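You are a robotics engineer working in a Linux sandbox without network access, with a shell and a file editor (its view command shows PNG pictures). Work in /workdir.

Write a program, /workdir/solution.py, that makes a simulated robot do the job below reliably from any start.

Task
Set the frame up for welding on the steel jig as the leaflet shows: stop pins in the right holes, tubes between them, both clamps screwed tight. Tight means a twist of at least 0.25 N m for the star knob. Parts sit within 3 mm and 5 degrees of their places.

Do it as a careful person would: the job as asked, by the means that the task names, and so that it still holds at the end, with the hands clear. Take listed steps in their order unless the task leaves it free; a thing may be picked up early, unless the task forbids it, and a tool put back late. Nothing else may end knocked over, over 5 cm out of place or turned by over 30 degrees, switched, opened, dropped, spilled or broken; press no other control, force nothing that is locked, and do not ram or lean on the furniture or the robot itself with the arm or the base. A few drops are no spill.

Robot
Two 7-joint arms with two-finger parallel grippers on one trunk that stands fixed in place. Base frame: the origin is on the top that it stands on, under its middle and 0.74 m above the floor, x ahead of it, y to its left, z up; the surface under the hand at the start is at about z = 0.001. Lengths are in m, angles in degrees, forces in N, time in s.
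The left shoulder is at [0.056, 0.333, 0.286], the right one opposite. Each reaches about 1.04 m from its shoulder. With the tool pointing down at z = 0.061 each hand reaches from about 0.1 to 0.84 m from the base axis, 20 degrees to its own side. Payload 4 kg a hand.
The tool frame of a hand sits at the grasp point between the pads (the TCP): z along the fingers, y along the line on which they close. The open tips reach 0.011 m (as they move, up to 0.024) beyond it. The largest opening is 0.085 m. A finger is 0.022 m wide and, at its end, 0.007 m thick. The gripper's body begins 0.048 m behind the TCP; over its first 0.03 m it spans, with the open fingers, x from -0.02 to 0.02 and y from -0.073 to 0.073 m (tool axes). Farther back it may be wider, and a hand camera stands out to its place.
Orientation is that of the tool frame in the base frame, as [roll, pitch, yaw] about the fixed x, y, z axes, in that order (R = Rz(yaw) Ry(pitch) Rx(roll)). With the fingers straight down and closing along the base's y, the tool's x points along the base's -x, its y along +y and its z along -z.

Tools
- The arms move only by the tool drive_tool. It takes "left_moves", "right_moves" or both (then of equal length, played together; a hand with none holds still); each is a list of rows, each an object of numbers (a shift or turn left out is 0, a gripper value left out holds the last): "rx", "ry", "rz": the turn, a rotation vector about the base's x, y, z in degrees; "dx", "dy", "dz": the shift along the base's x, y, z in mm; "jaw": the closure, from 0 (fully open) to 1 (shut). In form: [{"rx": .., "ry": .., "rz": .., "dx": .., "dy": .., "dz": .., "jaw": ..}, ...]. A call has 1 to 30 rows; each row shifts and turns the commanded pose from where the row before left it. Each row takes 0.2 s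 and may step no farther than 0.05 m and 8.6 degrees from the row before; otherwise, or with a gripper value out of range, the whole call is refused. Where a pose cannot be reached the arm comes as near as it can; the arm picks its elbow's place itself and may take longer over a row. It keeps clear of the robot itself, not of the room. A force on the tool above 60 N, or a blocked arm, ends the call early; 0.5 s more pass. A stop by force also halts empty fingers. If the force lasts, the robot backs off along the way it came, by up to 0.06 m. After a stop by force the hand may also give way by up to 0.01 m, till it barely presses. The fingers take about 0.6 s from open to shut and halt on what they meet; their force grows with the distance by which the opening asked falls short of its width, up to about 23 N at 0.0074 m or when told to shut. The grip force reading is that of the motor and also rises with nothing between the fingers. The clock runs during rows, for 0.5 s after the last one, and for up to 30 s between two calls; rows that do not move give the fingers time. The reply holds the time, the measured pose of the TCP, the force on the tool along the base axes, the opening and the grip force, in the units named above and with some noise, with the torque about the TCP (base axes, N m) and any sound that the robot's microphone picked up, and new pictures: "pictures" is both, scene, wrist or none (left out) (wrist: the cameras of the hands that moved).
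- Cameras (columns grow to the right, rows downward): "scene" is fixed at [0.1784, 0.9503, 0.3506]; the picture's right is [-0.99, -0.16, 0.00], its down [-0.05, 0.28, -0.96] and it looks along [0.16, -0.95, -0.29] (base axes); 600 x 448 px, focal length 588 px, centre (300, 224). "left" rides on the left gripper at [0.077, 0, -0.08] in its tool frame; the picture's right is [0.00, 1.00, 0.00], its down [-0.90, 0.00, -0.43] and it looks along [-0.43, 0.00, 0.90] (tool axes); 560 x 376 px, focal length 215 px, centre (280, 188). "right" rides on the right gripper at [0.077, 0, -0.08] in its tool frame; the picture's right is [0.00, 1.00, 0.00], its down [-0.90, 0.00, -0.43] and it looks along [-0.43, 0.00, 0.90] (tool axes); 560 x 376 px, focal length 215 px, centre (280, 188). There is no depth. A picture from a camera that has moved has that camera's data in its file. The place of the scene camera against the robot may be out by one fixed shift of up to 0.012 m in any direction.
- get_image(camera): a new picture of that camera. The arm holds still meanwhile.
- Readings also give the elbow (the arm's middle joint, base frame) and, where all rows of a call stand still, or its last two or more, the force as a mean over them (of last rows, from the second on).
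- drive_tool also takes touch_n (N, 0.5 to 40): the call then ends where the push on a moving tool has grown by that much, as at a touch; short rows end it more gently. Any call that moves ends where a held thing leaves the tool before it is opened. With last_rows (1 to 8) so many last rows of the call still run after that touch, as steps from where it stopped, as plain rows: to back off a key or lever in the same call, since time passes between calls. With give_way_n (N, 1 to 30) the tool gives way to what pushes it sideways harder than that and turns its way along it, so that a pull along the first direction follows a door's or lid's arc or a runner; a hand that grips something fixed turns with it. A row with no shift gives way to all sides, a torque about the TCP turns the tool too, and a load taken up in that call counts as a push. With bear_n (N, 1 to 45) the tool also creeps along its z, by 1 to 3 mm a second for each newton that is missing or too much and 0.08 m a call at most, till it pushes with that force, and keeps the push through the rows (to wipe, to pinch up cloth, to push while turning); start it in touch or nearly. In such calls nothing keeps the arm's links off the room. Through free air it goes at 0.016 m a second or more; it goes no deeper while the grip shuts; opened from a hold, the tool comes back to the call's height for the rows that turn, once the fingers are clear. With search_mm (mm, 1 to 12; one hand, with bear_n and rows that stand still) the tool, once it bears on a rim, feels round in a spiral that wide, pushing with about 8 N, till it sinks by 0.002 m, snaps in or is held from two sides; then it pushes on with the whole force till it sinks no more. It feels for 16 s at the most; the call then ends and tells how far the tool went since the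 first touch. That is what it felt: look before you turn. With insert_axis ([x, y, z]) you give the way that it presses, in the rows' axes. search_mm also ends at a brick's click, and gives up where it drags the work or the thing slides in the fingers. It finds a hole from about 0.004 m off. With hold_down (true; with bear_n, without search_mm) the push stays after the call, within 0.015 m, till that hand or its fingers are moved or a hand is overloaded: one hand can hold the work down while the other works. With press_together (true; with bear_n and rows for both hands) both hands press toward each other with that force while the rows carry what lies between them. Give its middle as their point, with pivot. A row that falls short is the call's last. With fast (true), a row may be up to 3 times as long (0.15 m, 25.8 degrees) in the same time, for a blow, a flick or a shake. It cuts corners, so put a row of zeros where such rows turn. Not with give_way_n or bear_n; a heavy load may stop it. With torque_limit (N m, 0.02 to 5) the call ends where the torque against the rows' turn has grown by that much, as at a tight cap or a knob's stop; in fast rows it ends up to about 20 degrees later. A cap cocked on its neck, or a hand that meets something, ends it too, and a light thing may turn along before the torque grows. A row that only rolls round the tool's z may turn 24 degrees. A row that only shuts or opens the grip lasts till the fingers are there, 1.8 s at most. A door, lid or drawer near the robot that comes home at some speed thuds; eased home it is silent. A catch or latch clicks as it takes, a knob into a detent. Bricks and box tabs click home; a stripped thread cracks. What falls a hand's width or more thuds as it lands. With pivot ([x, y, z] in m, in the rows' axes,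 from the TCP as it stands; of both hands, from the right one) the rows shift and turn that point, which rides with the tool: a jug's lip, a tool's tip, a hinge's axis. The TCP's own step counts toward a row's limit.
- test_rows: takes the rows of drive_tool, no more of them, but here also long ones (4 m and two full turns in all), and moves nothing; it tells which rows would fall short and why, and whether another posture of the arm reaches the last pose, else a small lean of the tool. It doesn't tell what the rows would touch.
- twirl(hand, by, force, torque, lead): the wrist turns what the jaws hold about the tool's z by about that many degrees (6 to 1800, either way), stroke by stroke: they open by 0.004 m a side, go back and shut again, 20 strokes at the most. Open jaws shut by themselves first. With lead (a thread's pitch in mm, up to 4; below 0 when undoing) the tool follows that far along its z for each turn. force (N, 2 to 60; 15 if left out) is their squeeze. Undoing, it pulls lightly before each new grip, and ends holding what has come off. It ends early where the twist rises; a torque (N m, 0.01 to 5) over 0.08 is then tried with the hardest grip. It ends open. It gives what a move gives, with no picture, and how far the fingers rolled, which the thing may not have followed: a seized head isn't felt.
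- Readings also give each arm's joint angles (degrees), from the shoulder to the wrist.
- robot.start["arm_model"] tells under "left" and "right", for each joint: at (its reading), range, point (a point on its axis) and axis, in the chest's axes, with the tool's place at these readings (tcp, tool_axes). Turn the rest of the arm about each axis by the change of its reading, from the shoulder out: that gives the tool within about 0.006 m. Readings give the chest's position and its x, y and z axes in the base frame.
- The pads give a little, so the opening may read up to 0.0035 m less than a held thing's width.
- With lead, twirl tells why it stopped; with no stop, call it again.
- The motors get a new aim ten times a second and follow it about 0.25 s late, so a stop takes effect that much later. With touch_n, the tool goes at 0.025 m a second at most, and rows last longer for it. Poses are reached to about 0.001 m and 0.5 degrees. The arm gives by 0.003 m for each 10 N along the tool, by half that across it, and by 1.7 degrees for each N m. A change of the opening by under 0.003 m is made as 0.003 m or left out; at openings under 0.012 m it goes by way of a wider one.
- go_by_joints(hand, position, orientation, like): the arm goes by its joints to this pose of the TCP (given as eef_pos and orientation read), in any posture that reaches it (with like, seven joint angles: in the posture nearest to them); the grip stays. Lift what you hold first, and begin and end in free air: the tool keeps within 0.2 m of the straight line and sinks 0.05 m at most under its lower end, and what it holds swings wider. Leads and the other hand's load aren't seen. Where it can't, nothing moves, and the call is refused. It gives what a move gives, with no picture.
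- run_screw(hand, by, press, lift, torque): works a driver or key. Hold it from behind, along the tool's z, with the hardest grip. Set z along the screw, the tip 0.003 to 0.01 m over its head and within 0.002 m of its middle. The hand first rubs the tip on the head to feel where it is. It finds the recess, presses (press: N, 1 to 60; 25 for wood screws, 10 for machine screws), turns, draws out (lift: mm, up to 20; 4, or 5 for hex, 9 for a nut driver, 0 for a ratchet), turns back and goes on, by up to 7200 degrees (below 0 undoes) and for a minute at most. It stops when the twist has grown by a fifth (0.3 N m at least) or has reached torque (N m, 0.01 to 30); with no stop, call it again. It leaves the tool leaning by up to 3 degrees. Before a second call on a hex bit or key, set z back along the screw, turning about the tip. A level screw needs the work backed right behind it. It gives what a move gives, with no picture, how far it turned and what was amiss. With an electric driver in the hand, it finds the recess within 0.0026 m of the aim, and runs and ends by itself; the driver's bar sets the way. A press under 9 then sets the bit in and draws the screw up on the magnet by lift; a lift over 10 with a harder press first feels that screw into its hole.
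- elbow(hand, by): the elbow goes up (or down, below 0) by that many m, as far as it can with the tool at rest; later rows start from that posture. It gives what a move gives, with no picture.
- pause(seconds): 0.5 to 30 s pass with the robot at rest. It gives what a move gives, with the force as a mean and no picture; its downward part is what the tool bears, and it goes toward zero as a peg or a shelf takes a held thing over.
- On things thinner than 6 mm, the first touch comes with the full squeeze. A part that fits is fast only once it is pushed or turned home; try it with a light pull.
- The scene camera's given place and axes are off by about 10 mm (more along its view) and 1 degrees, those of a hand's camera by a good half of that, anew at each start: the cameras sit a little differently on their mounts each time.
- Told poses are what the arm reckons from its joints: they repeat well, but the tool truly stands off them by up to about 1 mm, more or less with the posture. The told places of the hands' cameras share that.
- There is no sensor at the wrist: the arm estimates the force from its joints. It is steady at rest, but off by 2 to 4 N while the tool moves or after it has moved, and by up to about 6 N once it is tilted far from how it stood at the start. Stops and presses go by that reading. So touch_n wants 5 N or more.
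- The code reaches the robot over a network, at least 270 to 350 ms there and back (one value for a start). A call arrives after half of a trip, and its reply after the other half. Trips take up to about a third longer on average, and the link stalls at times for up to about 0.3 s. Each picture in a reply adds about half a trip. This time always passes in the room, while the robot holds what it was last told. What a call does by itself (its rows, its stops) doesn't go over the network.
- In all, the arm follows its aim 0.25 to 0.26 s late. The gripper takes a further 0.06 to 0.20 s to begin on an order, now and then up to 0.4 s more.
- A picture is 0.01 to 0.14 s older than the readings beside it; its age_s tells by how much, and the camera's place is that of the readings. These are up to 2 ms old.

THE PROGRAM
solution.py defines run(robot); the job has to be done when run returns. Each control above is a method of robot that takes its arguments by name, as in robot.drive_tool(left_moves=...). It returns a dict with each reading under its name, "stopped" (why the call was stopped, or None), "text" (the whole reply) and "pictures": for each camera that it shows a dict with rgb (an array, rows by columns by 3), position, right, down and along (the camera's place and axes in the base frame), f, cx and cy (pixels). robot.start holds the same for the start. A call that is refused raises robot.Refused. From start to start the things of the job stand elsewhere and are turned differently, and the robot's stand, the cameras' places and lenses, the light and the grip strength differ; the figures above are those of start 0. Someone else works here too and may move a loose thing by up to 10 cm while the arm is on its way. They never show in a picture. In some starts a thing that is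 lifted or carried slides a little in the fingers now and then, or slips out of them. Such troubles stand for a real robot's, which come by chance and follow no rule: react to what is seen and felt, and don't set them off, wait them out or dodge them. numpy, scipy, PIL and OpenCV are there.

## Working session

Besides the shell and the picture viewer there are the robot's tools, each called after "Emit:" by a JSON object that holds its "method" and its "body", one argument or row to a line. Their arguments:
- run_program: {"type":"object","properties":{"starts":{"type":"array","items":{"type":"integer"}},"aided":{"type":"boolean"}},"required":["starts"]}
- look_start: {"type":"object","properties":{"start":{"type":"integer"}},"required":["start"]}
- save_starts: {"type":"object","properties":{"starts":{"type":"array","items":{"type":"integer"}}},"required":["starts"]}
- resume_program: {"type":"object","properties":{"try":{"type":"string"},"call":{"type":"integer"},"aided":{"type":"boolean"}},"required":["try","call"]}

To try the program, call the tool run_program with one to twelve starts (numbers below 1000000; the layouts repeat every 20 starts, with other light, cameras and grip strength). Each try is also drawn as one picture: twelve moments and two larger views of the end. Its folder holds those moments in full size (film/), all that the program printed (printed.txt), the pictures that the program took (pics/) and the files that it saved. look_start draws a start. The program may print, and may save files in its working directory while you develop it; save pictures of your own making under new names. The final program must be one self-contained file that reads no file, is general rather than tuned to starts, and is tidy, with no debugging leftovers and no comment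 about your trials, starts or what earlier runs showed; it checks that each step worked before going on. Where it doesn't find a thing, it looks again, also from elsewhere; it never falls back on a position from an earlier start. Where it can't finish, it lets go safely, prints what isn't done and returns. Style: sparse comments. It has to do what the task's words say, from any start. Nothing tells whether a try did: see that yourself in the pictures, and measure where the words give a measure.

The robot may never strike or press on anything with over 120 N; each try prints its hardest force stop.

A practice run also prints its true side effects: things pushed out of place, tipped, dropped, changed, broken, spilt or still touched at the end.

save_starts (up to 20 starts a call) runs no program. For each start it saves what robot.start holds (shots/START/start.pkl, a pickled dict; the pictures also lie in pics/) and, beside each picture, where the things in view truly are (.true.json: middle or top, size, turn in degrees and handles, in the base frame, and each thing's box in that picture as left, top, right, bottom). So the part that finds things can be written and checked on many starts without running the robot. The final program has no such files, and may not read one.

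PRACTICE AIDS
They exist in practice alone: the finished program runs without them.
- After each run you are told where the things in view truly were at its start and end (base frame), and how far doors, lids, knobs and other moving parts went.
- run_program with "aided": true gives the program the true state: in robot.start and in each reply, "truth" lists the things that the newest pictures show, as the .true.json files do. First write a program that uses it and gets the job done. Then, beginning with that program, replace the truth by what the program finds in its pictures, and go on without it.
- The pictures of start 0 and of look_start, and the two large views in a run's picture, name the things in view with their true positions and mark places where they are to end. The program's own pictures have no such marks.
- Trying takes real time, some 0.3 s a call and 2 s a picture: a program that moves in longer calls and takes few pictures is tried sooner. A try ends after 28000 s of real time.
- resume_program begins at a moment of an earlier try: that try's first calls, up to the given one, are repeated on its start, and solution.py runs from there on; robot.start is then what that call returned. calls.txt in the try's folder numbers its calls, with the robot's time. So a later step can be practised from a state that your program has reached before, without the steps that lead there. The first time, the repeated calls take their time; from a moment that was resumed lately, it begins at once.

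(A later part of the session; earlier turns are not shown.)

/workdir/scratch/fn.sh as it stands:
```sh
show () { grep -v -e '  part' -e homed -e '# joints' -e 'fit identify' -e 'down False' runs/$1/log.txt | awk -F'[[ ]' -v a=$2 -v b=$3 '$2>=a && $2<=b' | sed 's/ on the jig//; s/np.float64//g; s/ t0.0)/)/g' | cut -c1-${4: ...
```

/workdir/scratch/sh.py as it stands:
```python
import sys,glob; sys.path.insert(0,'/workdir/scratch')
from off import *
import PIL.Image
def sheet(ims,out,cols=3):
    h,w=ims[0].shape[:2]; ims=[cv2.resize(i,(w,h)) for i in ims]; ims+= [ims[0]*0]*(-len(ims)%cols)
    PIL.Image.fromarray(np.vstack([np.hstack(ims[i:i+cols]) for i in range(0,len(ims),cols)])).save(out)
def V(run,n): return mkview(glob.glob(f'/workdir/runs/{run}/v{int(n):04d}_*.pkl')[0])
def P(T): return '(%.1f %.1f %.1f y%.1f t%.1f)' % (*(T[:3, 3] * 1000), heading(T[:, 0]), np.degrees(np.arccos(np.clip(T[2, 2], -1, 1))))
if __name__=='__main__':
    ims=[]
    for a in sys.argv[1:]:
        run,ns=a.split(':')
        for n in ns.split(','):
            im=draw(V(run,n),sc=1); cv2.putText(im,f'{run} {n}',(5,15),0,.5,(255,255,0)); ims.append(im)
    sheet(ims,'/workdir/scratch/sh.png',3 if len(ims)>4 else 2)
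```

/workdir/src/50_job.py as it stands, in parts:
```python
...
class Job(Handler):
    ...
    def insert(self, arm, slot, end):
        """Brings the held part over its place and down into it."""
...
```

Emit:
{"method": "run_program", "body": {
  "starts": [19,25,37,1,2,6,9,13],
  "aided": true
}}

```text
start 19: the program ran to its end; ended at 1814 s after 724 calls; force stops 0; side effects: none; picture: runs/021_start19/film.png
truly, at the start (base frame, m): stop pin middle [0.288, 0.364, 0.035], turned -90.0 degrees; stop pin middle [0.35, 0.364, 0.035], turned -90.0 degrees; stop pin middle [0.412, 0.364, 0.035], turned -90.0 degrees; stop pin middle [0.474, 0.364, 0.035], turned -90.0 degrees; stop pin middle [0.288, 0.306, 0.035], turned -90.0 degrees; stop pin middle [0.35, 0.306, 0.035], turned -90.0 degrees; stop pin middle [0.412, 0.306, 0.035], turned -90.0 degrees; stop pin middle [0.474, 0.306, 0.035], turned -90.0 degrees; long tube middle [0.356, 0.238, 0.013], turned 176.0 degrees; short tube middle [0.41, -0.294, 0.013], turned 5.0 degrees; long tube middle [0.375, -0.223, 0.013], turned -8.0 degrees; short tube middle [0.423, -0.357, 0.013], turned 1.0 degrees; cross tube middle [0.438, -0.422, 0.013], turned -97.0 degrees; clamp bar middle [0.181, -0.144, 0.008], turned 99.0 degrees; clamp bar middle [0.208, -0.377, 0.008], turned -104.0 degrees; frame leaflet middle [0.651, 0.004, 0.133], turned -90.0 degrees
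truly, at the end (base frame, m): stop pin middle [0.281, 0.105, 0.044], turned -142.0 degrees; stop pin middle [0.331, 0.155, 0.044], turned -133.0 degrees; stop pin middle [0.431, 0.155, 0.044], turned -130.0 degrees; stop pin middle [0.481, 0.105, 0.044], turned -125.0 degrees; stop pin middle [0.281, -0.095, 0.044], turned -108.0 degrees; stop pin middle [0.331, -0.145, 0.044], turned -142.0 degrees; stop pin middle [0.431, -0.145, 0.044], turned -61.0 degrees; stop pin middle [0.481, -0.095, 0.044], turned -128.0 degrees; long tube middle [0.306, 0.005, 0.048], turned -90.0 degrees; short tube middle [0.383, 0.129, 0.048], turned 180.0 degrees; long tube middle [0.457, 0.004, 0.048], turned 90.0 degrees; short tube middle [0.38, -0.118, 0.048], turned 0.0 degrees; cross tube middle [0.382, 0.005, 0.048], turned -90.0 degrees; clamp bar middle [0.382, 0.054, 0.067], turned -180.0 degrees; clamp bar middle [0.381, -0.046, 0.067], turned 0.0 degrees; star knob middle [0.381, -0.045, 0.088], turned -25.0 degrees
clock 1814.2 calls 724 ['77:the stop pin slipped out', '257:the stop pin slipped out', '344:the long tube slipped out', '553:the star knob slipped out']

start 25: the program ran to its end; ended at 1400 s after 571 calls; force stops 0; side effects: none; picture: runs/021_start25/film.png
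truly, at the start (base frame, m): stop pin middle [0.288, 0.464, 0.035], turned -90.0 degrees; stop pin middle [0.35, 0.464, 0.035], turned -90.0 degrees; stop pin middle [0.412, 0.464, 0.035], turned -90.0 degrees; stop pin middle [0.474, 0.464, 0.035], turned -90.0 degrees; stop pin middle [0.288, 0.406, 0.035], turned -90.0 degrees; stop pin middle [0.35, 0.406, 0.035], turned -90.0 degrees; stop pin middle [0.412, 0.406, 0.035], turned -90.0 degrees; stop pin middle [0.474, 0.406, 0.035], turned -90.0 degrees; long tube middle [0.34, 0.324, 0.013], turned -178.0 degrees; short tube middle [0.355, -0.199, 0.013], turned -3.0 degrees; long tube middle [0.351, -0.133, 0.013], turned -3.0 degrees; short tube middle [0.415, -0.257, 0.013], turned -2.0 degrees; cross tube middle [0.451, -0.301, 0.013], turned -90.0 degrees; clamp bar middle [0.374, -0.359, 0.008], turned -4.0 degrees; clamp bar middle [0.132, -0.166, 0.008], turned 67.0 degrees; star knob middle [0.215, 0.234, 0.014], turned 23.0 degrees
truly, at the end (base frame, m): stop pin middle [0.281, 0.205, 0.044], turned -156.0 degrees; stop pin middle [0.331, 0.255, 0.044], turned -139.0 degrees; stop pin middle [0.431, 0.255, 0.044], turned -130.0 degrees; stop pin middle [0.481, 0.205, 0.044], turned -124.0 degrees; stop pin middle [0.281, 0.005, 0.044], turned -159.0 degrees; stop pin middle [0.331, -0.045, 0.044], turned -144.0 degrees; stop pin middle [0.431, -0.045, 0.044], turned -143.0 degrees; stop pin middle [0.481, 0.005, 0.044], turned -140.0 degrees; long tube middle [0.456, 0.105, 0.047], turned 90.0 degrees; short tube middle [0.38, 0.229, 0.048], turned -180.0 degrees; long tube middle [0.306, 0.106, 0.048], turned -90.0 degrees; short tube middle [0.381, -0.018, 0.048], turned 0.0 degrees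; cross tube middle [0.381, 0.106, 0.048], turned -90.0 degrees; clamp bar middle [0.381, 0.055, 0.067], turned 0.0 degrees; clamp bar middle [0.381, 0.156, 0.067], turned 0.0 degrees; star knob middle [0.381, 0.155, 0.088], turned -38.0 degrees
clock 1399.7 calls 571 ['106:the stop pin slipped out', '516:the star knob slipped out']

start 37: the program ran to its end; ended at 1393 s after 547 calls; force stops 0; side effects: none; picture: runs/021_start37/film.png
truly, at the start (base frame, m): stop pin middle [0.288, 0.314, 0.035], turned -90.0 degrees; stop pin middle [0.35, 0.314, 0.035], turned -90.0 degrees; stop pin middle [0.412, 0.314, 0.035], turned -90.0 degrees; stop pin middle [0.474, 0.314, 0.035], turned -90.0 degrees; stop pin middle [0.288, 0.256, 0.035], turned -90.0 degrees; stop pin middle [0.35, 0.256, 0.035], turned -90.0 degrees; stop pin middle [0.412, 0.256, 0.035], turned -90.0 degrees; stop pin middle [0.474, 0.256, 0.035], turned -90.0 degrees; long tube middle [0.416, 0.2, 0.013], turned 179.0 degrees; short tube middle [0.452, -0.348, 0.013], turned -4.0 degrees; long tube middle [0.359, -0.28, 0.013], turned -5.0 degrees; short tube middle [0.425, -0.407, 0.013], turned -178.0 degrees; cross tube middle [0.451, -0.451, 0.013], turned -90.0 degrees; clamp bar middle [0.144, -0.13, 0.008], turned -133.0 degrees; clamp bar middle [0.53, -0.504, 0.008], turned 172.0 degrees; star knob middle [0.225, 0.4, 0.014], turned -164.0 degrees
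truly, at the end (base frame, m): stop pin middle [0.281, 0.055, 0.044], turned -91.0 degrees; stop pin middle [0.331, 0.105, 0.044], turned 124.0 degrees; stop pin middle [0.431, 0.105, 0.044], turned -116.0 degrees; stop pin middle [0.481, 0.055, 0.044], turned -127.0 degrees; stop pin middle [0.281, -0.145, 0.044], turned -143.0 degrees; stop pin middle [0.331, -0.195, 0.044], turned -131.0 degrees; stop pin middle [0.431, -0.195, 0.044], turned -132.0 degrees; stop pin middle [0.481, -0.145, 0.044], turned -117.0 degrees; long tube middle [0.456, -0.045, 0.048], turned 90.0 degrees; short tube middle [0.382, 0.08, 0.048], turned 180.0 degrees; long tube middle [0.306, -0.045, 0.047], turned -90.0 degrees; short tube middle [0.382, -0.168, 0.048], turned 0.0 degrees; cross tube middle [0.382, -0.045, 0.048], turned -90.0 degrees; clamp bar middle [0.381, 0.005, 0.067], turned -180.0 degrees; clamp bar middle [0.381, -0.095, 0.067], turned -180.0 degrees; star knob middle [0.381, -0.095, 0.088], turned 81.0 degrees
clock 1392.3 calls 547 ['232:the stop pin at x = -50 mm, y = 150 mm on the jig does not g', '452:the star knob slipped out']

start 1: the program ran to its end; ended at 2122 s after 877 calls; force stops 0; side effects: none; picture: runs/021_start1/film.png
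truly, at the start (base frame, m): stop pin middle [0.288, 0.464, 0.035], turned -90.0 degrees; stop pin middle [0.35, 0.464, 0.035], turned -90.0 degrees; stop pin middle [0.412, 0.464, 0.035], turned -90.0 degrees; stop pin middle [0.474, 0.464, 0.035], turned -90.0 degrees; stop pin middle [0.288, 0.406, 0.035], turned -90.0 degrees; stop pin middle [0.35, 0.406, 0.035], turned -90.0 degrees; stop pin middle [0.412, 0.406, 0.035], turned -90.0 degrees; stop pin middle [0.474, 0.406, 0.035], turned -90.0 degrees; long tube middle [0.395, 0.331, 0.013], turned 180.0 degrees; short tube middle [0.471, -0.197, 0.013], turned -1.0 degrees; long tube middle [0.389, -0.125, 0.013], turned 1.0 degrees; short tube middle [0.446, -0.253, 0.013], turned -3.0 degrees; cross tube middle [0.495, -0.312, 0.013], turned 79.0 degrees; clamp bar middle [0.142, -0.143, 0.008], turned 8.0 degrees; clamp bar middle [0.247, -0.314, 0.008], turned 30.0 degrees; star knob middle [0.49, 0.565, 0.014], turned -48.0 degrees
truly, at the end (base frame, m): stop pin middle [0.281, 0.206, 0.044], turned -152.0 degrees; stop pin middle [0.331, 0.256, 0.044], turned -129.0 degrees; stop pin middle [0.43, 0.256, 0.044], turned -123.0 degrees; stop pin middle [0.481, 0.206, 0.044], turned -134.0 degrees; stop pin middle [0.281, 0.005, 0.044], turned -164.0 degrees; stop pin middle [0.331, -0.045, 0.044], turned -158.0 degrees; stop pin middle [0.431, -0.045, 0.044], turned -154.0 degrees; stop pin middle [0.481, 0.005, 0.044], turned -144.0 degrees; long tube middle [0.456, 0.105, 0.047], turned 90.0 degrees; short tube middle [0.382, 0.23, 0.048], turned -180.0 degrees; long tube middle [0.307, 0.106, 0.048], turned -90.0 degrees; short tube middle [0.381, -0.018, 0.048], turned 0.0 degrees; cross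 tube middle [0.381, 0.105, 0.048], turned 90.0 degrees; clamp bar middle [0.381, 0.155, 0.067], turned 0.0 degrees; clamp bar middle [0.381, 0.055, 0.067], turned 0.0 degrees; star knob middle [0.381, 0.055, 0.088], turned -162.0 degrees
clock 2121.7 calls 877 ['130:the stop pin slipped out', '540:the star knob slipped out', '696:the star knob at x = 0 mm, y = 50 mm on the jig does not go ']

start 2: the program ran to its end; ended at 1497 s after 597 calls; force stops 0; side effects: none; picture: runs/021_start2/film.png
truly, at the start (base frame, m): stop pin middle [0.288, 0.264, 0.035], turned -90.0 degrees; stop pin middle [0.35, 0.264, 0.035], turned -90.0 degrees; stop pin middle [0.412, 0.264, 0.035], turned -90.0 degrees; stop pin middle [0.474, 0.264, 0.035], turned -90.0 degrees; stop pin middle [0.288, 0.206, 0.035], turned -90.0 degrees; stop pin middle [0.35, 0.206, 0.035], turned -90.0 degrees; stop pin middle [0.412, 0.206, 0.035], turned -90.0 degrees; stop pin middle [0.474, 0.206, 0.035], turned -90.0 degrees; long tube middle [0.386, 0.141, 0.013], turned -177.0 degrees; short tube middle [0.506, -0.383, 0.013], turned 1.0 degrees; long tube middle [0.369, -0.316, 0.013], turned 0.0 degrees; short tube middle [0.434, -0.444, 0.013], turned 8.0 degrees; cross tube middle [0.534, -0.519, 0.013], turned -92.0 degrees; clamp bar middle [0.274, -0.469, 0.008], turned 74.0 degrees; clamp bar middle [0.204, -0.43, 0.008], turned 89.0 degrees; star knob middle [0.563, 0.232, 0.014], turned -41.0 degrees
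truly, at the end (base frame, m): stop pin middle [0.281, 0.005, 0.044], turned -133.0 degrees; stop pin middle [0.331, 0.055, 0.044], turned -117.0 degrees; stop pin middle [0.432, 0.055, 0.044], turned -124.0 degrees; stop pin middle [0.481, 0.005, 0.044], turned -123.0 degrees; stop pin middle [0.281, -0.195, 0.044], turned -128.0 degrees; stop pin middle [0.331, -0.245, 0.044], turned -157.0 degrees; stop pin middle [0.431, -0.245, 0.044], turned -127.0 degrees; stop pin middle [0.481, -0.195, 0.044], turned -120.0 degrees; long tube middle [0.306, -0.095, 0.047], turned -90.0 degrees; short tube middle [0.381, 0.029, 0.048], turned -180.0 degrees; long tube middle [0.456, -0.096, 0.048], turned 90.0 degrees; short tube middle [0.38, -0.219, 0.048], turned 0.0 degrees; cross tube middle [0.381, -0.095, 0.048], turned -90.0 degrees; clamp bar middle [0.381, -0.145, 0.067], turned -180.0 degrees; clamp bar middle [0.381, -0.045, 0.067], turned -180.0 degrees; star knob middle [0.381, -0.145, 0.088], turned -43.0 degrees
clock 1497.2 calls 597 ['98:the stop pin slipped out', '488:the star knob slipped out']

start 6: the program ran to its end; ended at 2394 s after 955 calls; force stops 0; side effects: none; picture: runs/021_start6/film.png
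truly, at the start (base frame, m): stop pin middle [0.188, 0.364, 0.035], turned -90.0 degrees; stop pin middle [0.25, 0.364, 0.035], turned -90.0 degrees; stop pin middle [0.312, 0.364, 0.035], turned -90.0 degrees; stop pin middle [0.374, 0.364, 0.035], turned -90.0 degrees; stop pin middle [0.188, 0.306, 0.035], turned -90.0 degrees; stop pin middle [0.25, 0.306, 0.035], turned -90.0 degrees; stop pin middle [0.312, 0.306, 0.035], turned -90.0 degrees; stop pin middle [0.374, 0.306, 0.035], turned -90.0 degrees; long tube middle [0.164, 0.235, 0.013], turned -180.0 degrees; short tube middle [0.329, -0.284, 0.013], turned 3.0 degrees; long tube middle [0.307, -0.221, 0.013], turned 7.0 degrees; short tube middle [0.264, -0.352, 0.013], turned -6.0 degrees; cross tube middle [0.268, -0.427, 0.013], turned -80.0 degrees; clamp bar middle [0.045, -0.169, 0.008], turned -116.0 degrees; clamp bar middle [-0.06, -0.35, 0.008], turned -78.0 degrees; star knob middle [0.293, 0.438, 0.014], turned -99.0 degrees
truly, at the end (base frame, m): stop pin middle [0.181, 0.105, 0.044], turned -113.0 degrees; stop pin middle [0.231, 0.155, 0.044], turned -149.0 degrees; stop pin middle [0.331, 0.155, 0.044], turned 45.0 degrees; stop pin middle [0.381, 0.105, 0.044], turned -132.0 degrees; stop pin middle [0.181, -0.095, 0.044], turned -88.0 degrees; stop pin middle [0.231, -0.145, 0.044], turned -116.0 degrees; stop pin middle [0.331, -0.145, 0.044], turned -86.0 degrees; stop pin middle [0.381, -0.095, 0.044], turned -134.0 degrees; long tube middle [0.207, 0.005, 0.048], turned -90.0 degrees; short tube middle [0.282, 0.128, 0.048], turned -180.0 degrees; long tube middle [0.356, 0.005, 0.047], turned 90.0 degrees; short tube middle [0.281, -0.119, 0.048], turned 0.0 degrees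; cross tube middle [0.281, 0.005, 0.048], turned -90.0 degrees; clamp bar middle [0.281, 0.055, 0.067], turned 0.0 degrees; clamp bar middle [0.282, -0.044, 0.068], turned 0.0 degrees; star knob middle [0.281, 0.055, 0.088], turned -166.0 degrees
Stopped: call budget
Not done: star knob at x = 0 mm, y = -50 mm on the jig
clock 2394.3 calls 955 ['112:the left arm did not get there: ', '114:the stop pin slipped out', '160:the stop pin is not where it was', '367:the stop pin slipped out', '809:the star knob slipped out', '952:call budget']

start 9: the program ran to its end; ended at 1342 s after 539 calls; force stops 0; side effects: none; picture: runs/021_start9/film.png
truly, at the start (base frame, m): stop pin middle [0.288, 0.064, 0.035], turned -90.0 degrees; stop pin middle [0.35, 0.064, 0.035], turned -90.0 degrees; stop pin middle [0.412, 0.064, 0.035], turned -90.0 degrees; stop pin middle [0.474, 0.064, 0.035], turned -90.0 degrees; stop pin middle [0.288, 0.006, 0.035], turned -90.0 degrees; stop pin middle [0.35, 0.006, 0.035], turned -90.0 degrees; stop pin middle [0.412, 0.006, 0.035], turned -90.0 degrees; stop pin middle [0.474, 0.006, 0.035], turned -90.0 degrees; long tube middle [0.346, -0.067, 0.013], turned -175.0 degrees; short tube middle [0.468, -0.591, 0.013], turned 4.0 degrees; long tube middle [0.376, -0.518, 0.013], turned -2.0 degrees; short tube middle [0.467, -0.651, 0.013], turned 4.0 degrees; cross tube middle [0.535, -0.717, 0.013], turned -89.0 degrees; clamp bar middle [0.127, -0.457, 0.008], turned -38.0 degrees; clamp bar middle [0.267, -0.692, 0.008], turned -128.0 degrees; star knob middle [0.134, 0.061, 0.014], turned -161.0 degrees
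truly, at the end (base frame, m): stop pin middle [0.281, -0.195, 0.044], turned -112.0 degrees; stop pin middle [0.331, -0.145, 0.044], turned -117.0 degrees; stop pin middle [0.431, -0.144, 0.044], turned -100.0 degrees; stop pin middle [0.481, -0.195, 0.044], turned -112.0 degrees; stop pin middle [0.282, -0.395, 0.044], turned -144.0 degrees; stop pin middle [0.331, -0.445, 0.044], turned -162.0 degrees; stop pin middle [0.431, -0.445, 0.044], turned -157.0 degrees; stop pin middle [0.482, -0.395, 0.044], turned -131.0 degrees; long tube middle [0.307, -0.296, 0.048], turned -90.0 degrees; short tube middle [0.381, -0.171, 0.048], turned -180.0 degrees; long tube middle [0.456, -0.295, 0.047], turned 90.0 degrees; short tube middle [0.382, -0.418, 0.048], turned 0.0 degrees; cross tube middle [0.382, -0.295, 0.048], turned -90.0 degrees; clamp bar middle [0.382, -0.245, 0.067], turned 0.0 degrees; clamp bar middle [0.381, -0.345, 0.067], turned 0.0 degrees; star knob middle [0.381, -0.345, 0.088], turned 84.0 degrees
clock 1341.4 calls 539 ['488:the star knob slipped out']

start 13: the program ran to its end; ended at 1298 s after 523 calls; force stops 0; side effects: none; picture: runs/021_start13/film.png
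truly, at the start (base frame, m): stop pin middle [0.288, 0.364, 0.035], turned -90.0 degrees; stop pin middle [0.35, 0.364, 0.035], turned -90.0 degrees; stop pin middle [0.412, 0.364, 0.035], turned -90.0 degrees; stop pin middle [0.474, 0.364, 0.035], turned -90.0 degrees; stop pin middle [0.288, 0.306, 0.035], turned -90.0 degrees; stop pin middle [0.35, 0.306, 0.035], turned -90.0 degrees; stop pin middle [0.412, 0.306, 0.035], turned -90.0 degrees; stop pin middle [0.474, 0.306, 0.035], turned -90.0 degrees; long tube middle [0.366, 0.236, 0.013], turned -174.0 degrees; short tube middle [0.486, -0.299, 0.013], turned 3.0 degrees; long tube middle [0.459, -0.236, 0.013], turned -1.0 degrees; short tube middle [0.436, -0.363, 0.013], turned 0.0 degrees; cross tube middle [0.421, -0.428, 0.013], turned -104.0 degrees; clamp bar middle [0.068, -0.178, 0.008], turned -119.0 degrees; clamp bar middle [0.25, -0.383, 0.008], turned -37.0 degrees; star knob middle [0.172, 0.206, 0.014], turned 149.0 degrees
truly, at the end (base frame, m): stop pin middle [0.281, 0.105, 0.044], turned -149.0 degrees; stop pin middle [0.331, 0.155, 0.044], turned -134.0 degrees; stop pin middle [0.431, 0.155, 0.044], turned -129.0 degrees; stop pin middle [0.481, 0.105, 0.044], turned -118.0 degrees; stop pin middle [0.281, -0.095, 0.044], turned -104.0 degrees; stop pin middle [0.331, -0.145, 0.044], turned -145.0 degrees; stop pin middle [0.431, -0.145, 0.044], turned -141.0 degrees; stop pin middle [0.481, -0.095, 0.044], turned -137.0 degrees; long tube middle [0.306, 0.005, 0.048], turned -90.0 degrees; short tube middle [0.382, 0.129, 0.048], turned -180.0 degrees; long tube middle [0.456, 0.004, 0.048], turned 90.0 degrees; short tube middle [0.381, -0.119, 0.048], turned 0.0 degrees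; cross tube middle [0.381, 0.005, 0.048], turned -91.0 degrees; clamp bar middle [0.381, 0.055, 0.067], turned -180.0 degrees; clamp bar middle [0.382, -0.045, 0.067], turned 0.0 degrees; star knob middle [0.381, 0.055, 0.088], turned 81.0 degrees
clock 1297.9 calls 523 ['222:the stop pin slipped out', '428:the star knob slipped out']
```

```bash
cd /workdir; . scratch/fn.sh; for s in 19 25 37 1 2 6 9 13; do echo "--- $s"; grep -e CHAOS -e SEEK -e DETOUR -e DRAG -e WORKED -e TROUBLE runs/021_start$s/log.txt | sed 's/np.float64//g' | cut -c1-175; done
```

```text
--- 19
[75 158s] CHAOS drop stop pin (415.4 230.6 73.4 y120.0 t0.1)
[77 161s] TROUBLE in insert : the stop pin slipped out
[91 200s] SEEK stop pin [0.418 0.23  0.088] ('(304.9 206.1 10.6 y86.0 t90.0)', 'err[-0.1 -0.6 -2.4] yaw-94.0 tilt90')
[91 200s] DETOUR stop pin (304.9 206.1 10.6 y86.0 t90.0) ('left', 'pick', '(313.9 205.4 20.5 y-94.0 t180.0)', 'drop', '(200.7 74.4 20.5 y-90.0 t180.0)', 'gap', 0.07, 'cost', (
[119 272s] SEEK stop pin [0.201 0.075 0.012] ('(192.6 70.9 10.6 y89.9 t90.0)', 'err[ 0.6 -0.1 -2.4] yaw-90.0 tilt90')
[257 500s] TROUBLE in travel : the stop pin slipped out
[265 515s] SEEK stop pin [0.42  0.33  0.071] ('(412.7 364.8 26.0 y-13.6 t0.0)', 'err[ 0.7 -0.2 -0. ] yaw-101.0 tilt0')
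[273 531s] CHAOS drop stop pin (419.6 294.7 61.9 y-144.0 t0.3)
[344 635s] TROUBLE in travel : the long tube slipped out
[355 662s] SEEK long tube [0.352 0.218 0.109] ('(360.1 253.6 12.5 y179.5 t90.0)', 'err[ 1.2  0.1 -0.5] yaw179.0 tilt90')
[359 679s] DETOUR long tube (360.1 253.6 12.5 y179.5 t90.0) None
[374 713s] SEEK long tube [0.383 0.227 0.013] ('(382.6 215.8 12.5 y-178.3 t90.0)', 'err[ 1.3 -0.7 -0.5] yaw-178.0 tilt90')
[374 713s] DRAG long tube True
[374 713s] DETOUR long tube (382.6 215.8 12.5 y-178.3 t90.0) ('left', 'pick', '(382.3 228.3 38.5 y1.7 t180.0)', 'drop', '(472.1 446.9 33.6 y-180.0 t128.0)', 'gap', 0.037, 'cos
[398 773s] SEEK long tube [0.473 0.427 0.017] ('(474.6 438.2 -0.0 y0.3 t0.0)', 'err[ 0.6  0.2 -0.5] yaw0.0 tilt0')
[551 1044s] CHAOS drop star knob (294.0 106.3 92.4 y130.8 t0.3)
[553 1048s] TROUBLE in insert : the star knob slipped out
[561 1062s] SEEK star knob [0.293 0.107 0.107] ('(419.0 95.4 42.7 y16.8 t49.8)', 'err[ 0.3  0.1 -0.6] yaw17.0 tilt50')
[564 1070s] DETOUR star knob (419.0 95.4 42.7 y16.8 t49.8) None
[602 1326s] DETOUR star knob (419.0 95.4 42.7 y16.8 t49.8) None
[620 1376s] SEEK star knob [0.394 0.085 0.051] ('(410.5 94.7 42.6 y39.5 t49.8)', 'err[ 0.7 -1.2 -0.7] yaw41.0 tilt50')
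[620 1376s] DRAG star knob True
[642 1434s] DETOUR star knob (410.4 94.5 40.2 y43.2 t49.7) ('left', 'pick', '(400.2 84.7 72.2 y86.4 t158.3)', 'drop', '(170.6 67.2 37.0 y98.6 t142.2)', 'gap', 0.0525, 'cost', 
[682 1560s] SEEK star knob [0.157 0.065 0.015] ('(150.3 75.6 8.8 y30.4 t54.6)', 'err[-0.1  0.2 -0.4] yaw30.0 tilt53')
--- 25
[104 237s] CHAOS drop stop pin (359.0 129.1 121.4 y89.2 t0.2)
[106 240s] TROUBLE in insert : the stop pin slipped out
[120 270s] SEEK stop pin [0.359 0.129 0.131] ('(359.0 129.0 55.2 y95.9 t1.0)', 'err[-0.2 -0.1  0.2] yaw-123.0 tilt0')
[251 474s] CHAOS drop stop pin (358.7 397.1 62.3 y103.3 t0.1)
[514 1077s] CHAOS drop star knob (387.1 417.3 113.2 y104.0 t0.2)
[516 1080s] TROUBLE in insert : the star knob slipped out
[525 1097s] SEEK star knob [0.387 0.417 0.127] ('(387.4 416.6 26.0 y103.1 t0.0)', 'no truth')
--- 37
[95 203s] CHAOS drop stop pin (331.9 -153.1 65.7 y18.3 t0.2)
[226 416s] CHAOS drop stop pin (356.1 203.3 62.3 y170.0 t0.1)
[232 423s] TROUBLE in insert : the stop pin at x = -50 mm, y = 150 mm on the jig does not go in
[242 442s] SEEK stop pin [0.325 0.111 0.066] ('(330.3 106.0 45.6 y60.9 t90.0)', 'err[-0.8 -0.4 -1.4] yaw-119.0 tilt89')
[384 693s]   WORKED IN 2.9 [0.5 0.2 0.6] [1.4, 0.7, 0.7]
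[450 811s] CHAOS drop star knob (402.8 361.3 41.7 y-118.7 t0.1)
[452 814s] TROUBLE in insert : the star knob slipped out
[460 829s] SEEK star knob [0.403 0.361 0.055] ('(370.7 381.3 6.7 y10.7 t49.6)', 'no truth')
--- 1
[128 261s] CHAOS drop stop pin (475.4 366.1 74.3 y71.9 t0.3)
[130 264s] TROUBLE in insert : the stop pin slipped out
[236 589s] SEEK stop pin [0.475 0.366 0.083] ('(475.4 367.6 19.7 y-0.9 t1.3)', 'err[-0.7  1.4 -0.3] yaw-100.0 tilt0')
[328 736s] CHAOS drop stop pin (414.7 429.1 62.4 y164.6 t0.1)
[538 1062s] CHAOS drop star knob (262.8 379.5 90.8 y-174.6 t0.1)
[540 1065s] TROUBLE in insert : the star knob slipped out
[565 1133s] SEEK star knob [0.263 0.379 0.104] ('(261.7 357.4 27.0 y-2.7 t180.0)', 'no truth')
[569 1145s] DETOUR star knob (261.7 357.4 27.0 y-2.7 t180.0) ('right', 'pick', '(261.0 342.7 22.2 y87.3 t135.0)', 'drop', '(65.8 135.0 33.3 y0.0 t135.0)', 'gap', 0.0525, 'cost
[599 1220s] SEEK star knob [0.057 0.135 0.021] ('(69.8 161.7 18.5 y-89.1 t90.0)', 'no truth')
[599 1220s] DETOUR star knob (69.8 161.7 18.5 y-89.1 t90.0) ('right', 'pick', '(50.3 158.0 30.9 y0.9 t165.0)', 'drop', '(109.6 86.7 30.3 y60.0 t139.6)', 'gap', 0.0525, 'cost',
[623 1276s] SEEK star knob [0.105 0.086 0.017] ('(110.0 96.7 8.4 y-17.2 t55.7)', 'no truth')
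[696 1368s] TROUBLE in insert : the star knob at x = 0 mm, y = 50 mm on the jig does not go in
[712 1403s] SEEK star knob [0.103 0.086 0.015] ('(111.7 98.1 7.0 y-152.8 t51.3)', 'no truth')
[748 1471s] SEEK star knob [0.381 0.155 0.098] ('(370.6 126.5 85.5 y-157.2 t160.6)', 'no truth')
[748 1471s] DETOUR star knob (370.6 126.5 85.5 y-157.2 t160.6) ('right', 'pick', '(376.6 112.3 85.4 y-71.3 t151.7)', 'drop', '(148.2 99.2 33.3 y120.0 t135.0)', 'gap', 0.0475, 
[771 1538s] SEEK star knob [0.145 0.108 0.018] ('(150.2 95.4 19.2 y-148.7 t88.8)', 'no truth')
[771 1538s] DETOUR star knob (150.2 95.4 19.2 y-148.7 t88.8) ('right', 'pick', '(147.0 115.6 34.7 y-60.4 t154.4)', 'drop', '(159.0 88.7 32.0 y90.0 t133.0)', 'gap', 0.0525, 'co
[794 1592s] SEEK star knob [0.152 0.085 0.017] ('(153.4 96.4 7.8 y45.2 t51.7)', 'no truth')
--- 2
[96 206s] CHAOS drop stop pin (340.7 -19.9 85.9 y95.5 t0.2)
[98 209s] TROUBLE in insert : the stop pin slipped out
[113 244s] SEEK stop pin [ 0.341 -0.019  0.098] ('(341.5 -18.3 55.0 y0.9 t2.1)', 'err[-1.3  1.4  0. ] yaw-127.0 tilt0')
[224 423s] CHAOS drop stop pin (415.4 229.3 62.3 y130.3 t0.1)
[486 1065s] CHAOS drop star knob (342.4 -74.8 102.3 y125.9 t0.1)
[488 1068s] TROUBLE in insert : the star knob slipped out
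[496 1085s] SEEK star knob [ 0.343 -0.074  0.116] ('(343.0 -76.5 60.0 y-115.7 t0.0)', 'err[ 0.  -1.5 -1.5] yaw125.0 tilt6')
[548 1196s] SEEK star knob [ 0.381 -0.145  0.098] ('(392.8 -141.0 92.8 y103.3 t87.8)', 'err[ 0.9  0.9 -1.7] yaw102.0 tilt90')
--- 6
[105 264s] CHAOS drop stop pin (328.7 -70.6 74.2 y-171.5 t0.1)
[112 271s] TROUBLE in home_in : the left arm did not get there: 
[114 274s] TROUBLE in travel : the stop pin slipped out
[123 288s] SEEK stop pin [ 0.326 -0.022  0.071] ('(329.9 -83.9 45.6 y-175.2 t90.0)', 'err[ 0.1 -1.  -1.4] yaw-176.0 tilt91')
[160 383s] SEEK stop pin [ 0.33  -0.075  0.046] ('(330.6 -83.2 45.6 y-175.3 t90.0)', 'err[ 0.9 -0.2 -1.4] yaw-176.0 tilt91')
[160 383s] TROUBLE in pick : the stop pin is not where it was
[160 383s] DETOUR stop pin (330.6 -83.2 45.6 y-175.3 t90.0) ('right', 'pick', '(329.0 -63.3 62.6 y94.7 t180.0)', 'drop', '(501.0 -343.0 27.6 y-60.0 t180.0)', 'gap', 0.037, 'co
[222 550s] SEEK stop pin [ 0.495 -0.333  0.012] ('(492.3 -325.9 10.6 y29.3 t90.0)', 'err[ 0.7 -0.8 -1.4] yaw30.0 tilt90')
[365 793s] CHAOS drop stop pin (339.1 218.8 61.7 y-164.2 t0.3)
[367 796s] TROUBLE in insert : the stop pin slipped out
[498 1192s] SEEK stop pin [0.339 0.219 0.071] ('(366.2 215.1 10.6 y88.5 t90.0)', 'err[ 0.2 -0.1 -2.4] yaw-91.0 tilt90')
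[498 1192s] DETOUR stop pin (366.2 215.1 10.6 y88.5 t90.0) ('left', 'pick', '(375.2 214.9 20.5 y-91.5 t180.0)', 'drop', '(483.6 389.9 20.5 y120.0 t180.0)', 'gap', 0.07, 'cost'
[526 1259s] SEEK stop pin [0.485 0.39  0.011] ('(491.0 396.4 10.6 y-59.6 t90.0)', 'err[ 1.3 -1.2 -2.4] yaw120.0 tilt90')
[807 1945s] CHAOS drop star knob (346.1 363.5 114.7 y-112.0 t0.2)
[809 1948s] TROUBLE in insert : the star knob slipped out
[918 2282s] SEEK star knob [0.346 0.364 0.128] None
[952 2383s] TROUBLE in seek : call budget
--- 9
[154 345s] CHAOS drop stop pin (478.4 -234.5 73.8 y78.9 t0.2)
[238 480s] CHAOS drop stop pin (414.8 29.9 60.7 y-166.9 t0.1)
[486 1055s] CHAOS drop star knob (320.3 -81.9 112.2 y159.5 t0.1)
[488 1058s] TROUBLE in insert : the star knob slipped out
[497 1076s] SEEK star knob [ 0.32  -0.082  0.126] ('(320.1 -82.0 -0.0 y39.0 t0.0)', 'err[ 0.1  0.  -0.5] yaw160.0 tilt0')
--- 13
[109 214s] CHAOS drop stop pin (479.6 -15.3 73.1 y40.1 t0.3)
[220 385s] CHAOS drop stop pin (356.9 255.0 62.8 y91.9 t0.2)
[222 388s] TROUBLE in insert : the stop pin slipped out
[230 405s] SEEK stop pin [0.357 0.255 0.072] ('(356.5 260.8 20.0 y-173.4 t42.2)', 'err[-0.2 -0.2  0.6] yaw-104.0 tilt41')
[426 727s] CHAOS drop star knob (201.2 184.0 89.5 y144.7 t0.1)
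[428 730s] TROUBLE in insert : the star knob slipped out
[436 747s] SEEK star knob [0.201 0.184 0.103] ('(201.6 183.7 0.0 y144.3 t0.0)', 'err[-0.4 -0.3 -0.5] yaw144.0 tilt0')
```

```bash
cd /workdir; . scratch/fn.sh; echo START1; grep -e 'fit levelled' -e 'fit identify' -e sightings -e 'view ' runs/021_start1/log.txt | awk -F'[[ ]' '$2>=130 && $2<=160' | sed 's/np.float64//g' | cut -c1-170 | awk '!/fit identify/ || ++c[$1]<3'; echo START6;  grep -e 'fit levelled' -e 'fit identify' -e sightings -e 'view ' runs/021_start6/log.txt | awk -F'[[ ]' '$2>=367 && $2<=400' | sed 's/np.float64//g' | cut -c1-170 | awk '!/fit identify/ || ++c[$1]<3'
```

```text
START1
[135 270s]   view seek left [0.486 0.348 0.297] [-37  21 -18 109 -18  49  92]
[135 270s]   sightings 6 [('(474.3 365.1 34.0 y84.4 t2.6)', (0.83)), ('(475.0 462.4 31.0 y1.5 t1.7)', (0.95))]
[138 278s]   view find_near left [0.475 0.236 0.25 ] [-10  25 -17 104   9  52  80]
[138 278s]   sightings 6 [('(475.4 389.7 23.5 y1.8 t69.0)', (0.74)), ('(475.4 353.0 27.8 y27.9 t11.8)', (0.59))]
[138 278s]    fit identify stop pin (475.2 366.2 20.8 y92.8 t0.7) sh1.00 m0.95 ag0.93 ti0.97 err[-0.7  0.1  0.8] yaw-100.0 tilt0
[138 278s]    fit identify stop pin (474.6 465.7 26.1 y-1.2 t2.6) sh1.00 m0.77 ag0.75 ti0.96 err[0.4 1.3 0.1] yaw-90.0 tilt0
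[138 278s]    fit levelled stop pin (475.9 363.0 26.0 y24.7 t0.0) sh1.00 m0.63 ag0.48 ti0.98 err[-0.1 -3.   6. ] yaw-100.0 tilt0
[141 289s]   view seek left [0.584 0.554 0.346] [ -5  29  22  77 -11  76 -33]
[141 289s]   sightings 11 [('(476.3 369.2 22.8 y16.9 t1.1)', (0.95)), ('(479.1 373.5 27.3 y82.8 t3.6)', (0.95))]
[144 299s]   view find_near left [0.49  0.377 0.239] [ 24  18  24 130  13  17 -44]
[144 299s]   sightings 3 [('(472.9 381.0 20.6 y-1.1 t82.2)', (0.53)), ('(477.1 456.1 26.4 y-15.1 t10.1)', (0.48))]
[144 299s]    fit identify stop pin (475.5 367.3 20.2 y19.1 t0.9) sh1.00 m0.75 ag0.64 ti0.94 err[-0.4  1.1  0.2] yaw-100.0 tilt0
[144 299s]    fit identify stop pin (475.7 367.2 20.3 y82.1 t0.7) sh1.00 m0.77 ag0.65 ti0.88 err[-0.3  1.1  0.3] yaw-100.0 tilt0
[144 299s]    fit levelled stop pin (475.9 366.8 26.0 y68.9 t0.0) sh1.00 m0.64 ag0.50 ti0.86 err[-0.1  0.8  6. ] yaw-100.0 tilt0
[148 312s]   view seek left [0.367 0.553 0.347] [-21  12   3 102   0  66 -95]
[148 312s]   sightings 12 [('(473.8 370.1 23.9 y-11.3 t1.1)', (0.99)), ('(472.6 371.8 26.9 y66.9 t1.0)', (0.98))]
[151 323s]   view find_near left [0.481 0.383 0.24 ] [   7   22   -7  120   37   37 -103]
[151 323s]   sightings 2 [('(475.1 367.1 22.5 y-3.7 t1.4)', (0.59)), ('(473.9 381.3 19.8 y0.1 t80.9)', (0.59))]
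[151 323s]    fit identify stop pin (475.0 367.4 20.7 y-0.6 t0.9) sh1.00 m0.88 ag0.69 ti0.98 err[-1.1  1.4  0.7] yaw-100.0 tilt0
[151 323s]    fit identify stop pin (475.5 367.4 19.6 y63.2 t1.4) sh1.00 m0.84 ag0.76 ti0.96 err[-0.6  1.2 -0.4] yaw-100.0 tilt0
[151 323s]    fit levelled stop pin (473.1 370.6 26.0 y-24.8 t0.0) sh1.00 m0.74 ag0.62 ti0.98 err[-2.9  4.6  6. ] yaw-100.0 tilt0
[155 336s]   view seek left [0.481 0.376 0.36 ] [-15  10  -1 101   0  69  44]
[155 336s]   sightings 8 [('(474.6 367.1 40.6 y73.2 t2.0)', (0.98)), ('(291.0 404.8 33.4 y1.7 t2.6)', (0.98))]
[158 346s]   view find_near left [0.587 0.303 0.256] [-4 28 -3 95  2 56 30]
[158 346s]   sightings 2 [('(473.8 369.9 8.0 y10.6 t25.3)', (0.7)), ('(480.8 345.7 13.7 y176.2 t77.6)', (0.6))]
[158 346s]    fit identify stop pin (474.6 366.2 20.8 y70.5 t2.5) sh1.00 m0.85 ag0.69 ti0.54 err[-1.   0.2  0.8] yaw-100.0 tilt0
[158 346s]    fit identify stop pin (280.1 407.3 24.9 y-18.4 t37.8) sh0.50 m0.76 ag0.65 ti0.96 err[-2.5  0.1 -3. ] yaw-90.0 tilt0
[158 346s]    fit levelled stop pin (479.1 364.4 26.0 y-2.3 t0.0) sh1.00 m0.67 ag0.43 ti0.75 err[ 3.1 -1.6  6. ] yaw-100.0 tilt0
START6
[375 814s]   view seek right [0.318 0.183 0.296] [ 64  24  -1 101   4  36  -8]
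[375 814s]   sightings 4 [('(250.7 363.2 27.6 y-23.4 t0.7)', (1.0)), ('(375.9 216.5 1.6 y10.8 t7.2)', (0.63))]
[379 826s]   view find_near right [0.266 0.338 0.243] [ 61  49  -3  64 -17  57  65]
[379 826s]   sightings 1 [('(249.2 365.0 37.8 y5.3 t4.4)', (0.88))]
[379 826s]    fit identify stop pin (250.3 364.1 26.4 y-9.6 t0.7) sh1.00 m1.00 ag1.00 ti0.96 err[0.4 0.  0.4] yaw-90.0 tilt0
[379 826s]    fit identify stop pin (366.5 214.6 12.6 y89.5 t89.3) sh1.00 m0.81 ag0.66 ti0.97 err[ 0.5 -0.5 -0.3] yaw-91.0 tilt90
[379 826s]    fit levelled stop pin (367.1 213.6 10.6 y90.0 t90.0) sh1.00 m0.78 ag0.39 ti0.94 err[ 1.1 -1.4 -2.4] yaw-91.0 tilt90
[386 847s]   view seek left [0.525 0.33  0.345] [ -4  15 -11  97   3  68 -38]
[386 847s]   sightings 10 [('(278.6 360.6 65.2 y15.8 t142.9)', (0.81)), ('(264.9 356.6 43.7 y38.6 t37.9)', (0.67))]
[393 870s]   view find_near right [0.274 0.334 0.265] [66 41 -2 76 -9 45 27]
[393 870s]   sightings 1 [('(250.5 364.2 43.2 y24.7 t3.3)', (0.93))]
[393 870s]    fit identify stop pin (250.4 363.8 25.5 y23.5 t0.7) sh0.00 m0.38 ag0.69 ti0.93 err[ 0.3 -0.1 -0.5] yaw-90.0 tilt0
[396 877s]   view seek right [0.338 0.332 0.346] [65 54  3 28 -2 98 26]
[396 877s]   sightings 4 [('(381.1 110.7 44.5 y6.0 t3.7)', (0.98)), ('(263.7 355.3 48.4 y17.6 t13.4)', (0.79))]
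[399 889s]   view find_near right [0.388 0.125 0.26 ] [ 56  25   5 107 -10  29  16]
[399 889s]   sightings 1 [('(385.9 107.6 55.0 y18.6 t5.2)', (0.42))]
[399 889s]    fit identify stop pin (382.2 103.5 34.8 y22.4 t2.5) sh1.00 m1.00 ag1.00 ti0.96 err[ 1.  -1.1 -0.2] yaw-132.0 tilt0
[399 889s]    fit identify stop pin (251.8 364.0 25.7 y8.6 t1.5) sh0.00 m0.62 ag0.81 ti0.94 err[ 1.6  0.  -0.3] yaw-90.0 tilt0
```

```bash
cd /workdir; . scratch/fn.sh; echo START6; show 021_start6 800 850 200; ls runs/021_start6 | grep -E 'v08[0-4]'
```

```text
START6
[802 1937s]   view pick left [0.312 0.509 0.198] [-15  13  11 136  -5  31 -51]
[802 1937s]    fit spot star knob (294.0 438.0 -0.0 y21.8) sh1.00 m0.93 ag0.93 ti0.76 no truth
[806 1942s] pick True gap 0.0403 [-0.8, 1.4, 1.4]
[807 1945s] CHAOS drop star knob (346.1 363.5 114.7 y-112.0 t0.2)
[809 1948s] TROUBLE in insert : the star knob slipped out
[814 1952s]   view seek left [0.438 0.523 0.299] [-14  13  10 110  -3  57 -36]
[814 1952s]   sightings 7 [('(279.6 207.1 10.2 y-8.2 t36.3)', (0.84)), ('(295.1 209.5 12.1 y10.4 t38.6)', (0.69))]
[820 1972s]   view find_near right [0.291 0.218 0.234] [68 36 -1 83  0 60 -8]
[820 1972s]   sightings 2 [('(268.1 138.0 53.0 y-178.0 t113.0)', (0.33)), ('(277.3 162.4 41.8 y-1.3 t66.2)', (0.31))]
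[823 1979s]   view seek right [0.346 0.316 0.346] [ 54  40 -13  63  -1  60  28]
[823 1979s]   sightings 3 [('(291.3 199.4 13.6 y-5.0 t64.0)', (0.65)), ('(281.6 173.9 19.1 y-177.9 t109.7)', (0.64))]
[826 1991s]   view find_near right [0.291 0.158 0.232] [ 43  29 -18 109  -4  26  35]
[826 1991s]   sightings 0 []
[832 2008s]   view seek left [0.562 0.363 0.347] [-7 19 -2 92  1 70  4]
[832 2008s]   sightings 3 [('(345.9 167.4 35.3 y175.9 t118.6)', (0.61)), ('(372.5 184.2 39.8 y65.7 t41.0)', (0.45))]
[835 2020s]   view find_near left [0.346 0.157 0.243] [ -3  14 -25 123   8  44  63]
[835 2020s]   sightings 0 []
[838 2026s]   view seek left [0.394 0.14  0.362] [  1   6 -22 106   2  69  36]
[838 2026s]   sightings 3 [('(340.8 538.2 21.0 y-86.4 t81.8)', (0.65)), ('(301.6 538.9 22.4 y94.7 t97.3)', (0.34))]
[841 2037s]   view find_near left [0.35  0.537 0.236] [-38  12   9 125  -3  43  49]
[841 2037s]   sightings 0 []
[844 2044s]   view seek left [0.501 0.52  0.361] [ -4  21  15  86  -5  73 -70]
[844 2044s]   sightings 13 [('(608.0 275.6 11.4 y-165.7 t53.8)', (0.89)), ('(368.8 164.3 53.2 y40.4 t127.3)', (0.69))]
[848 2056s]   view seek left [0.253 0.656 0.36 ] [-47   7   3 105   0  69 -71]
[848 2056s]   sightings 8 [('(470.5 734.9 19.1 y2.5 t84.0)', (0.8)), ('(316.1 696.0 11.9 y-0.6 t90.4)', (0.51))]
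v0802_pick.pkl
v0814_seek.pkl
v0820_find_near.pkl
v0823_seek.pkl
v0826_find_near.pkl
v0832_seek.pkl
v0835_find_near.pkl
v0838_seek.pkl
v0841_find_near.pkl
v0844_seek.pkl
v0848_seek.pkl
```

```bash
cd /workdir; python3 scratch/sh.py 021_start6:814,832,844,375,379,386; python3 - <<'E'
import sys; sys.path.insert(0,'/workdir/scratch')
from sh import *
for n in (814,832,844):
    print([ (t['name'],t['centre']) for t in V('021_start6',n).d['truth'] if 'knob' in t['name']])
for n in (365,375,379): 
    try: print(n,[(nm[:5],(T[:3,3]*1000).round()) for nm,T,h in V('021_start6',n).d['parts'] if 'pin' in nm], V('021_start6',n).d['slots'])
    except Exception as e: print(e)
E
```

```text
[('star knob', [0.281, 0.055, 0.088])]
[('star knob', [0.281, 0.055, 0.088])]
[('star knob', [0.281, 0.055, 0.088])]
list index out of range
375 [('stop ', array([181., 104.,  35.])), ('stop ', array([250., 364.,  26.])), ('stop ', array([181., -96.,  35.])), ('stop ', array([ 231., -146.,   35.])), ('stop ', array([381., 104.,  35.])), ('stop ', array([381., -96.,  35.])), ('stop ', array([ 331., -146.,   35.]))] [15, 3, 5, 2, 4, 0, None, None, None, None, None, None, None, None, None, None, None]
379 [('stop ', array([181., 104.,  35.])), ('stop ', array([250., 364.,  26.])), ('stop ', array([181., -96.,  35.])), ('stop ', array([ 231., -146.,   35.])), ('stop ', array([381., 104.,  35.])), ('stop ', array([381., -96.,  35.])), ('stop ', array([ 331., -146.,   35.]))] [15, 3, 5, 2, 4, 0, None, None, None, None, None, None, None, None, None, None, None]
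```

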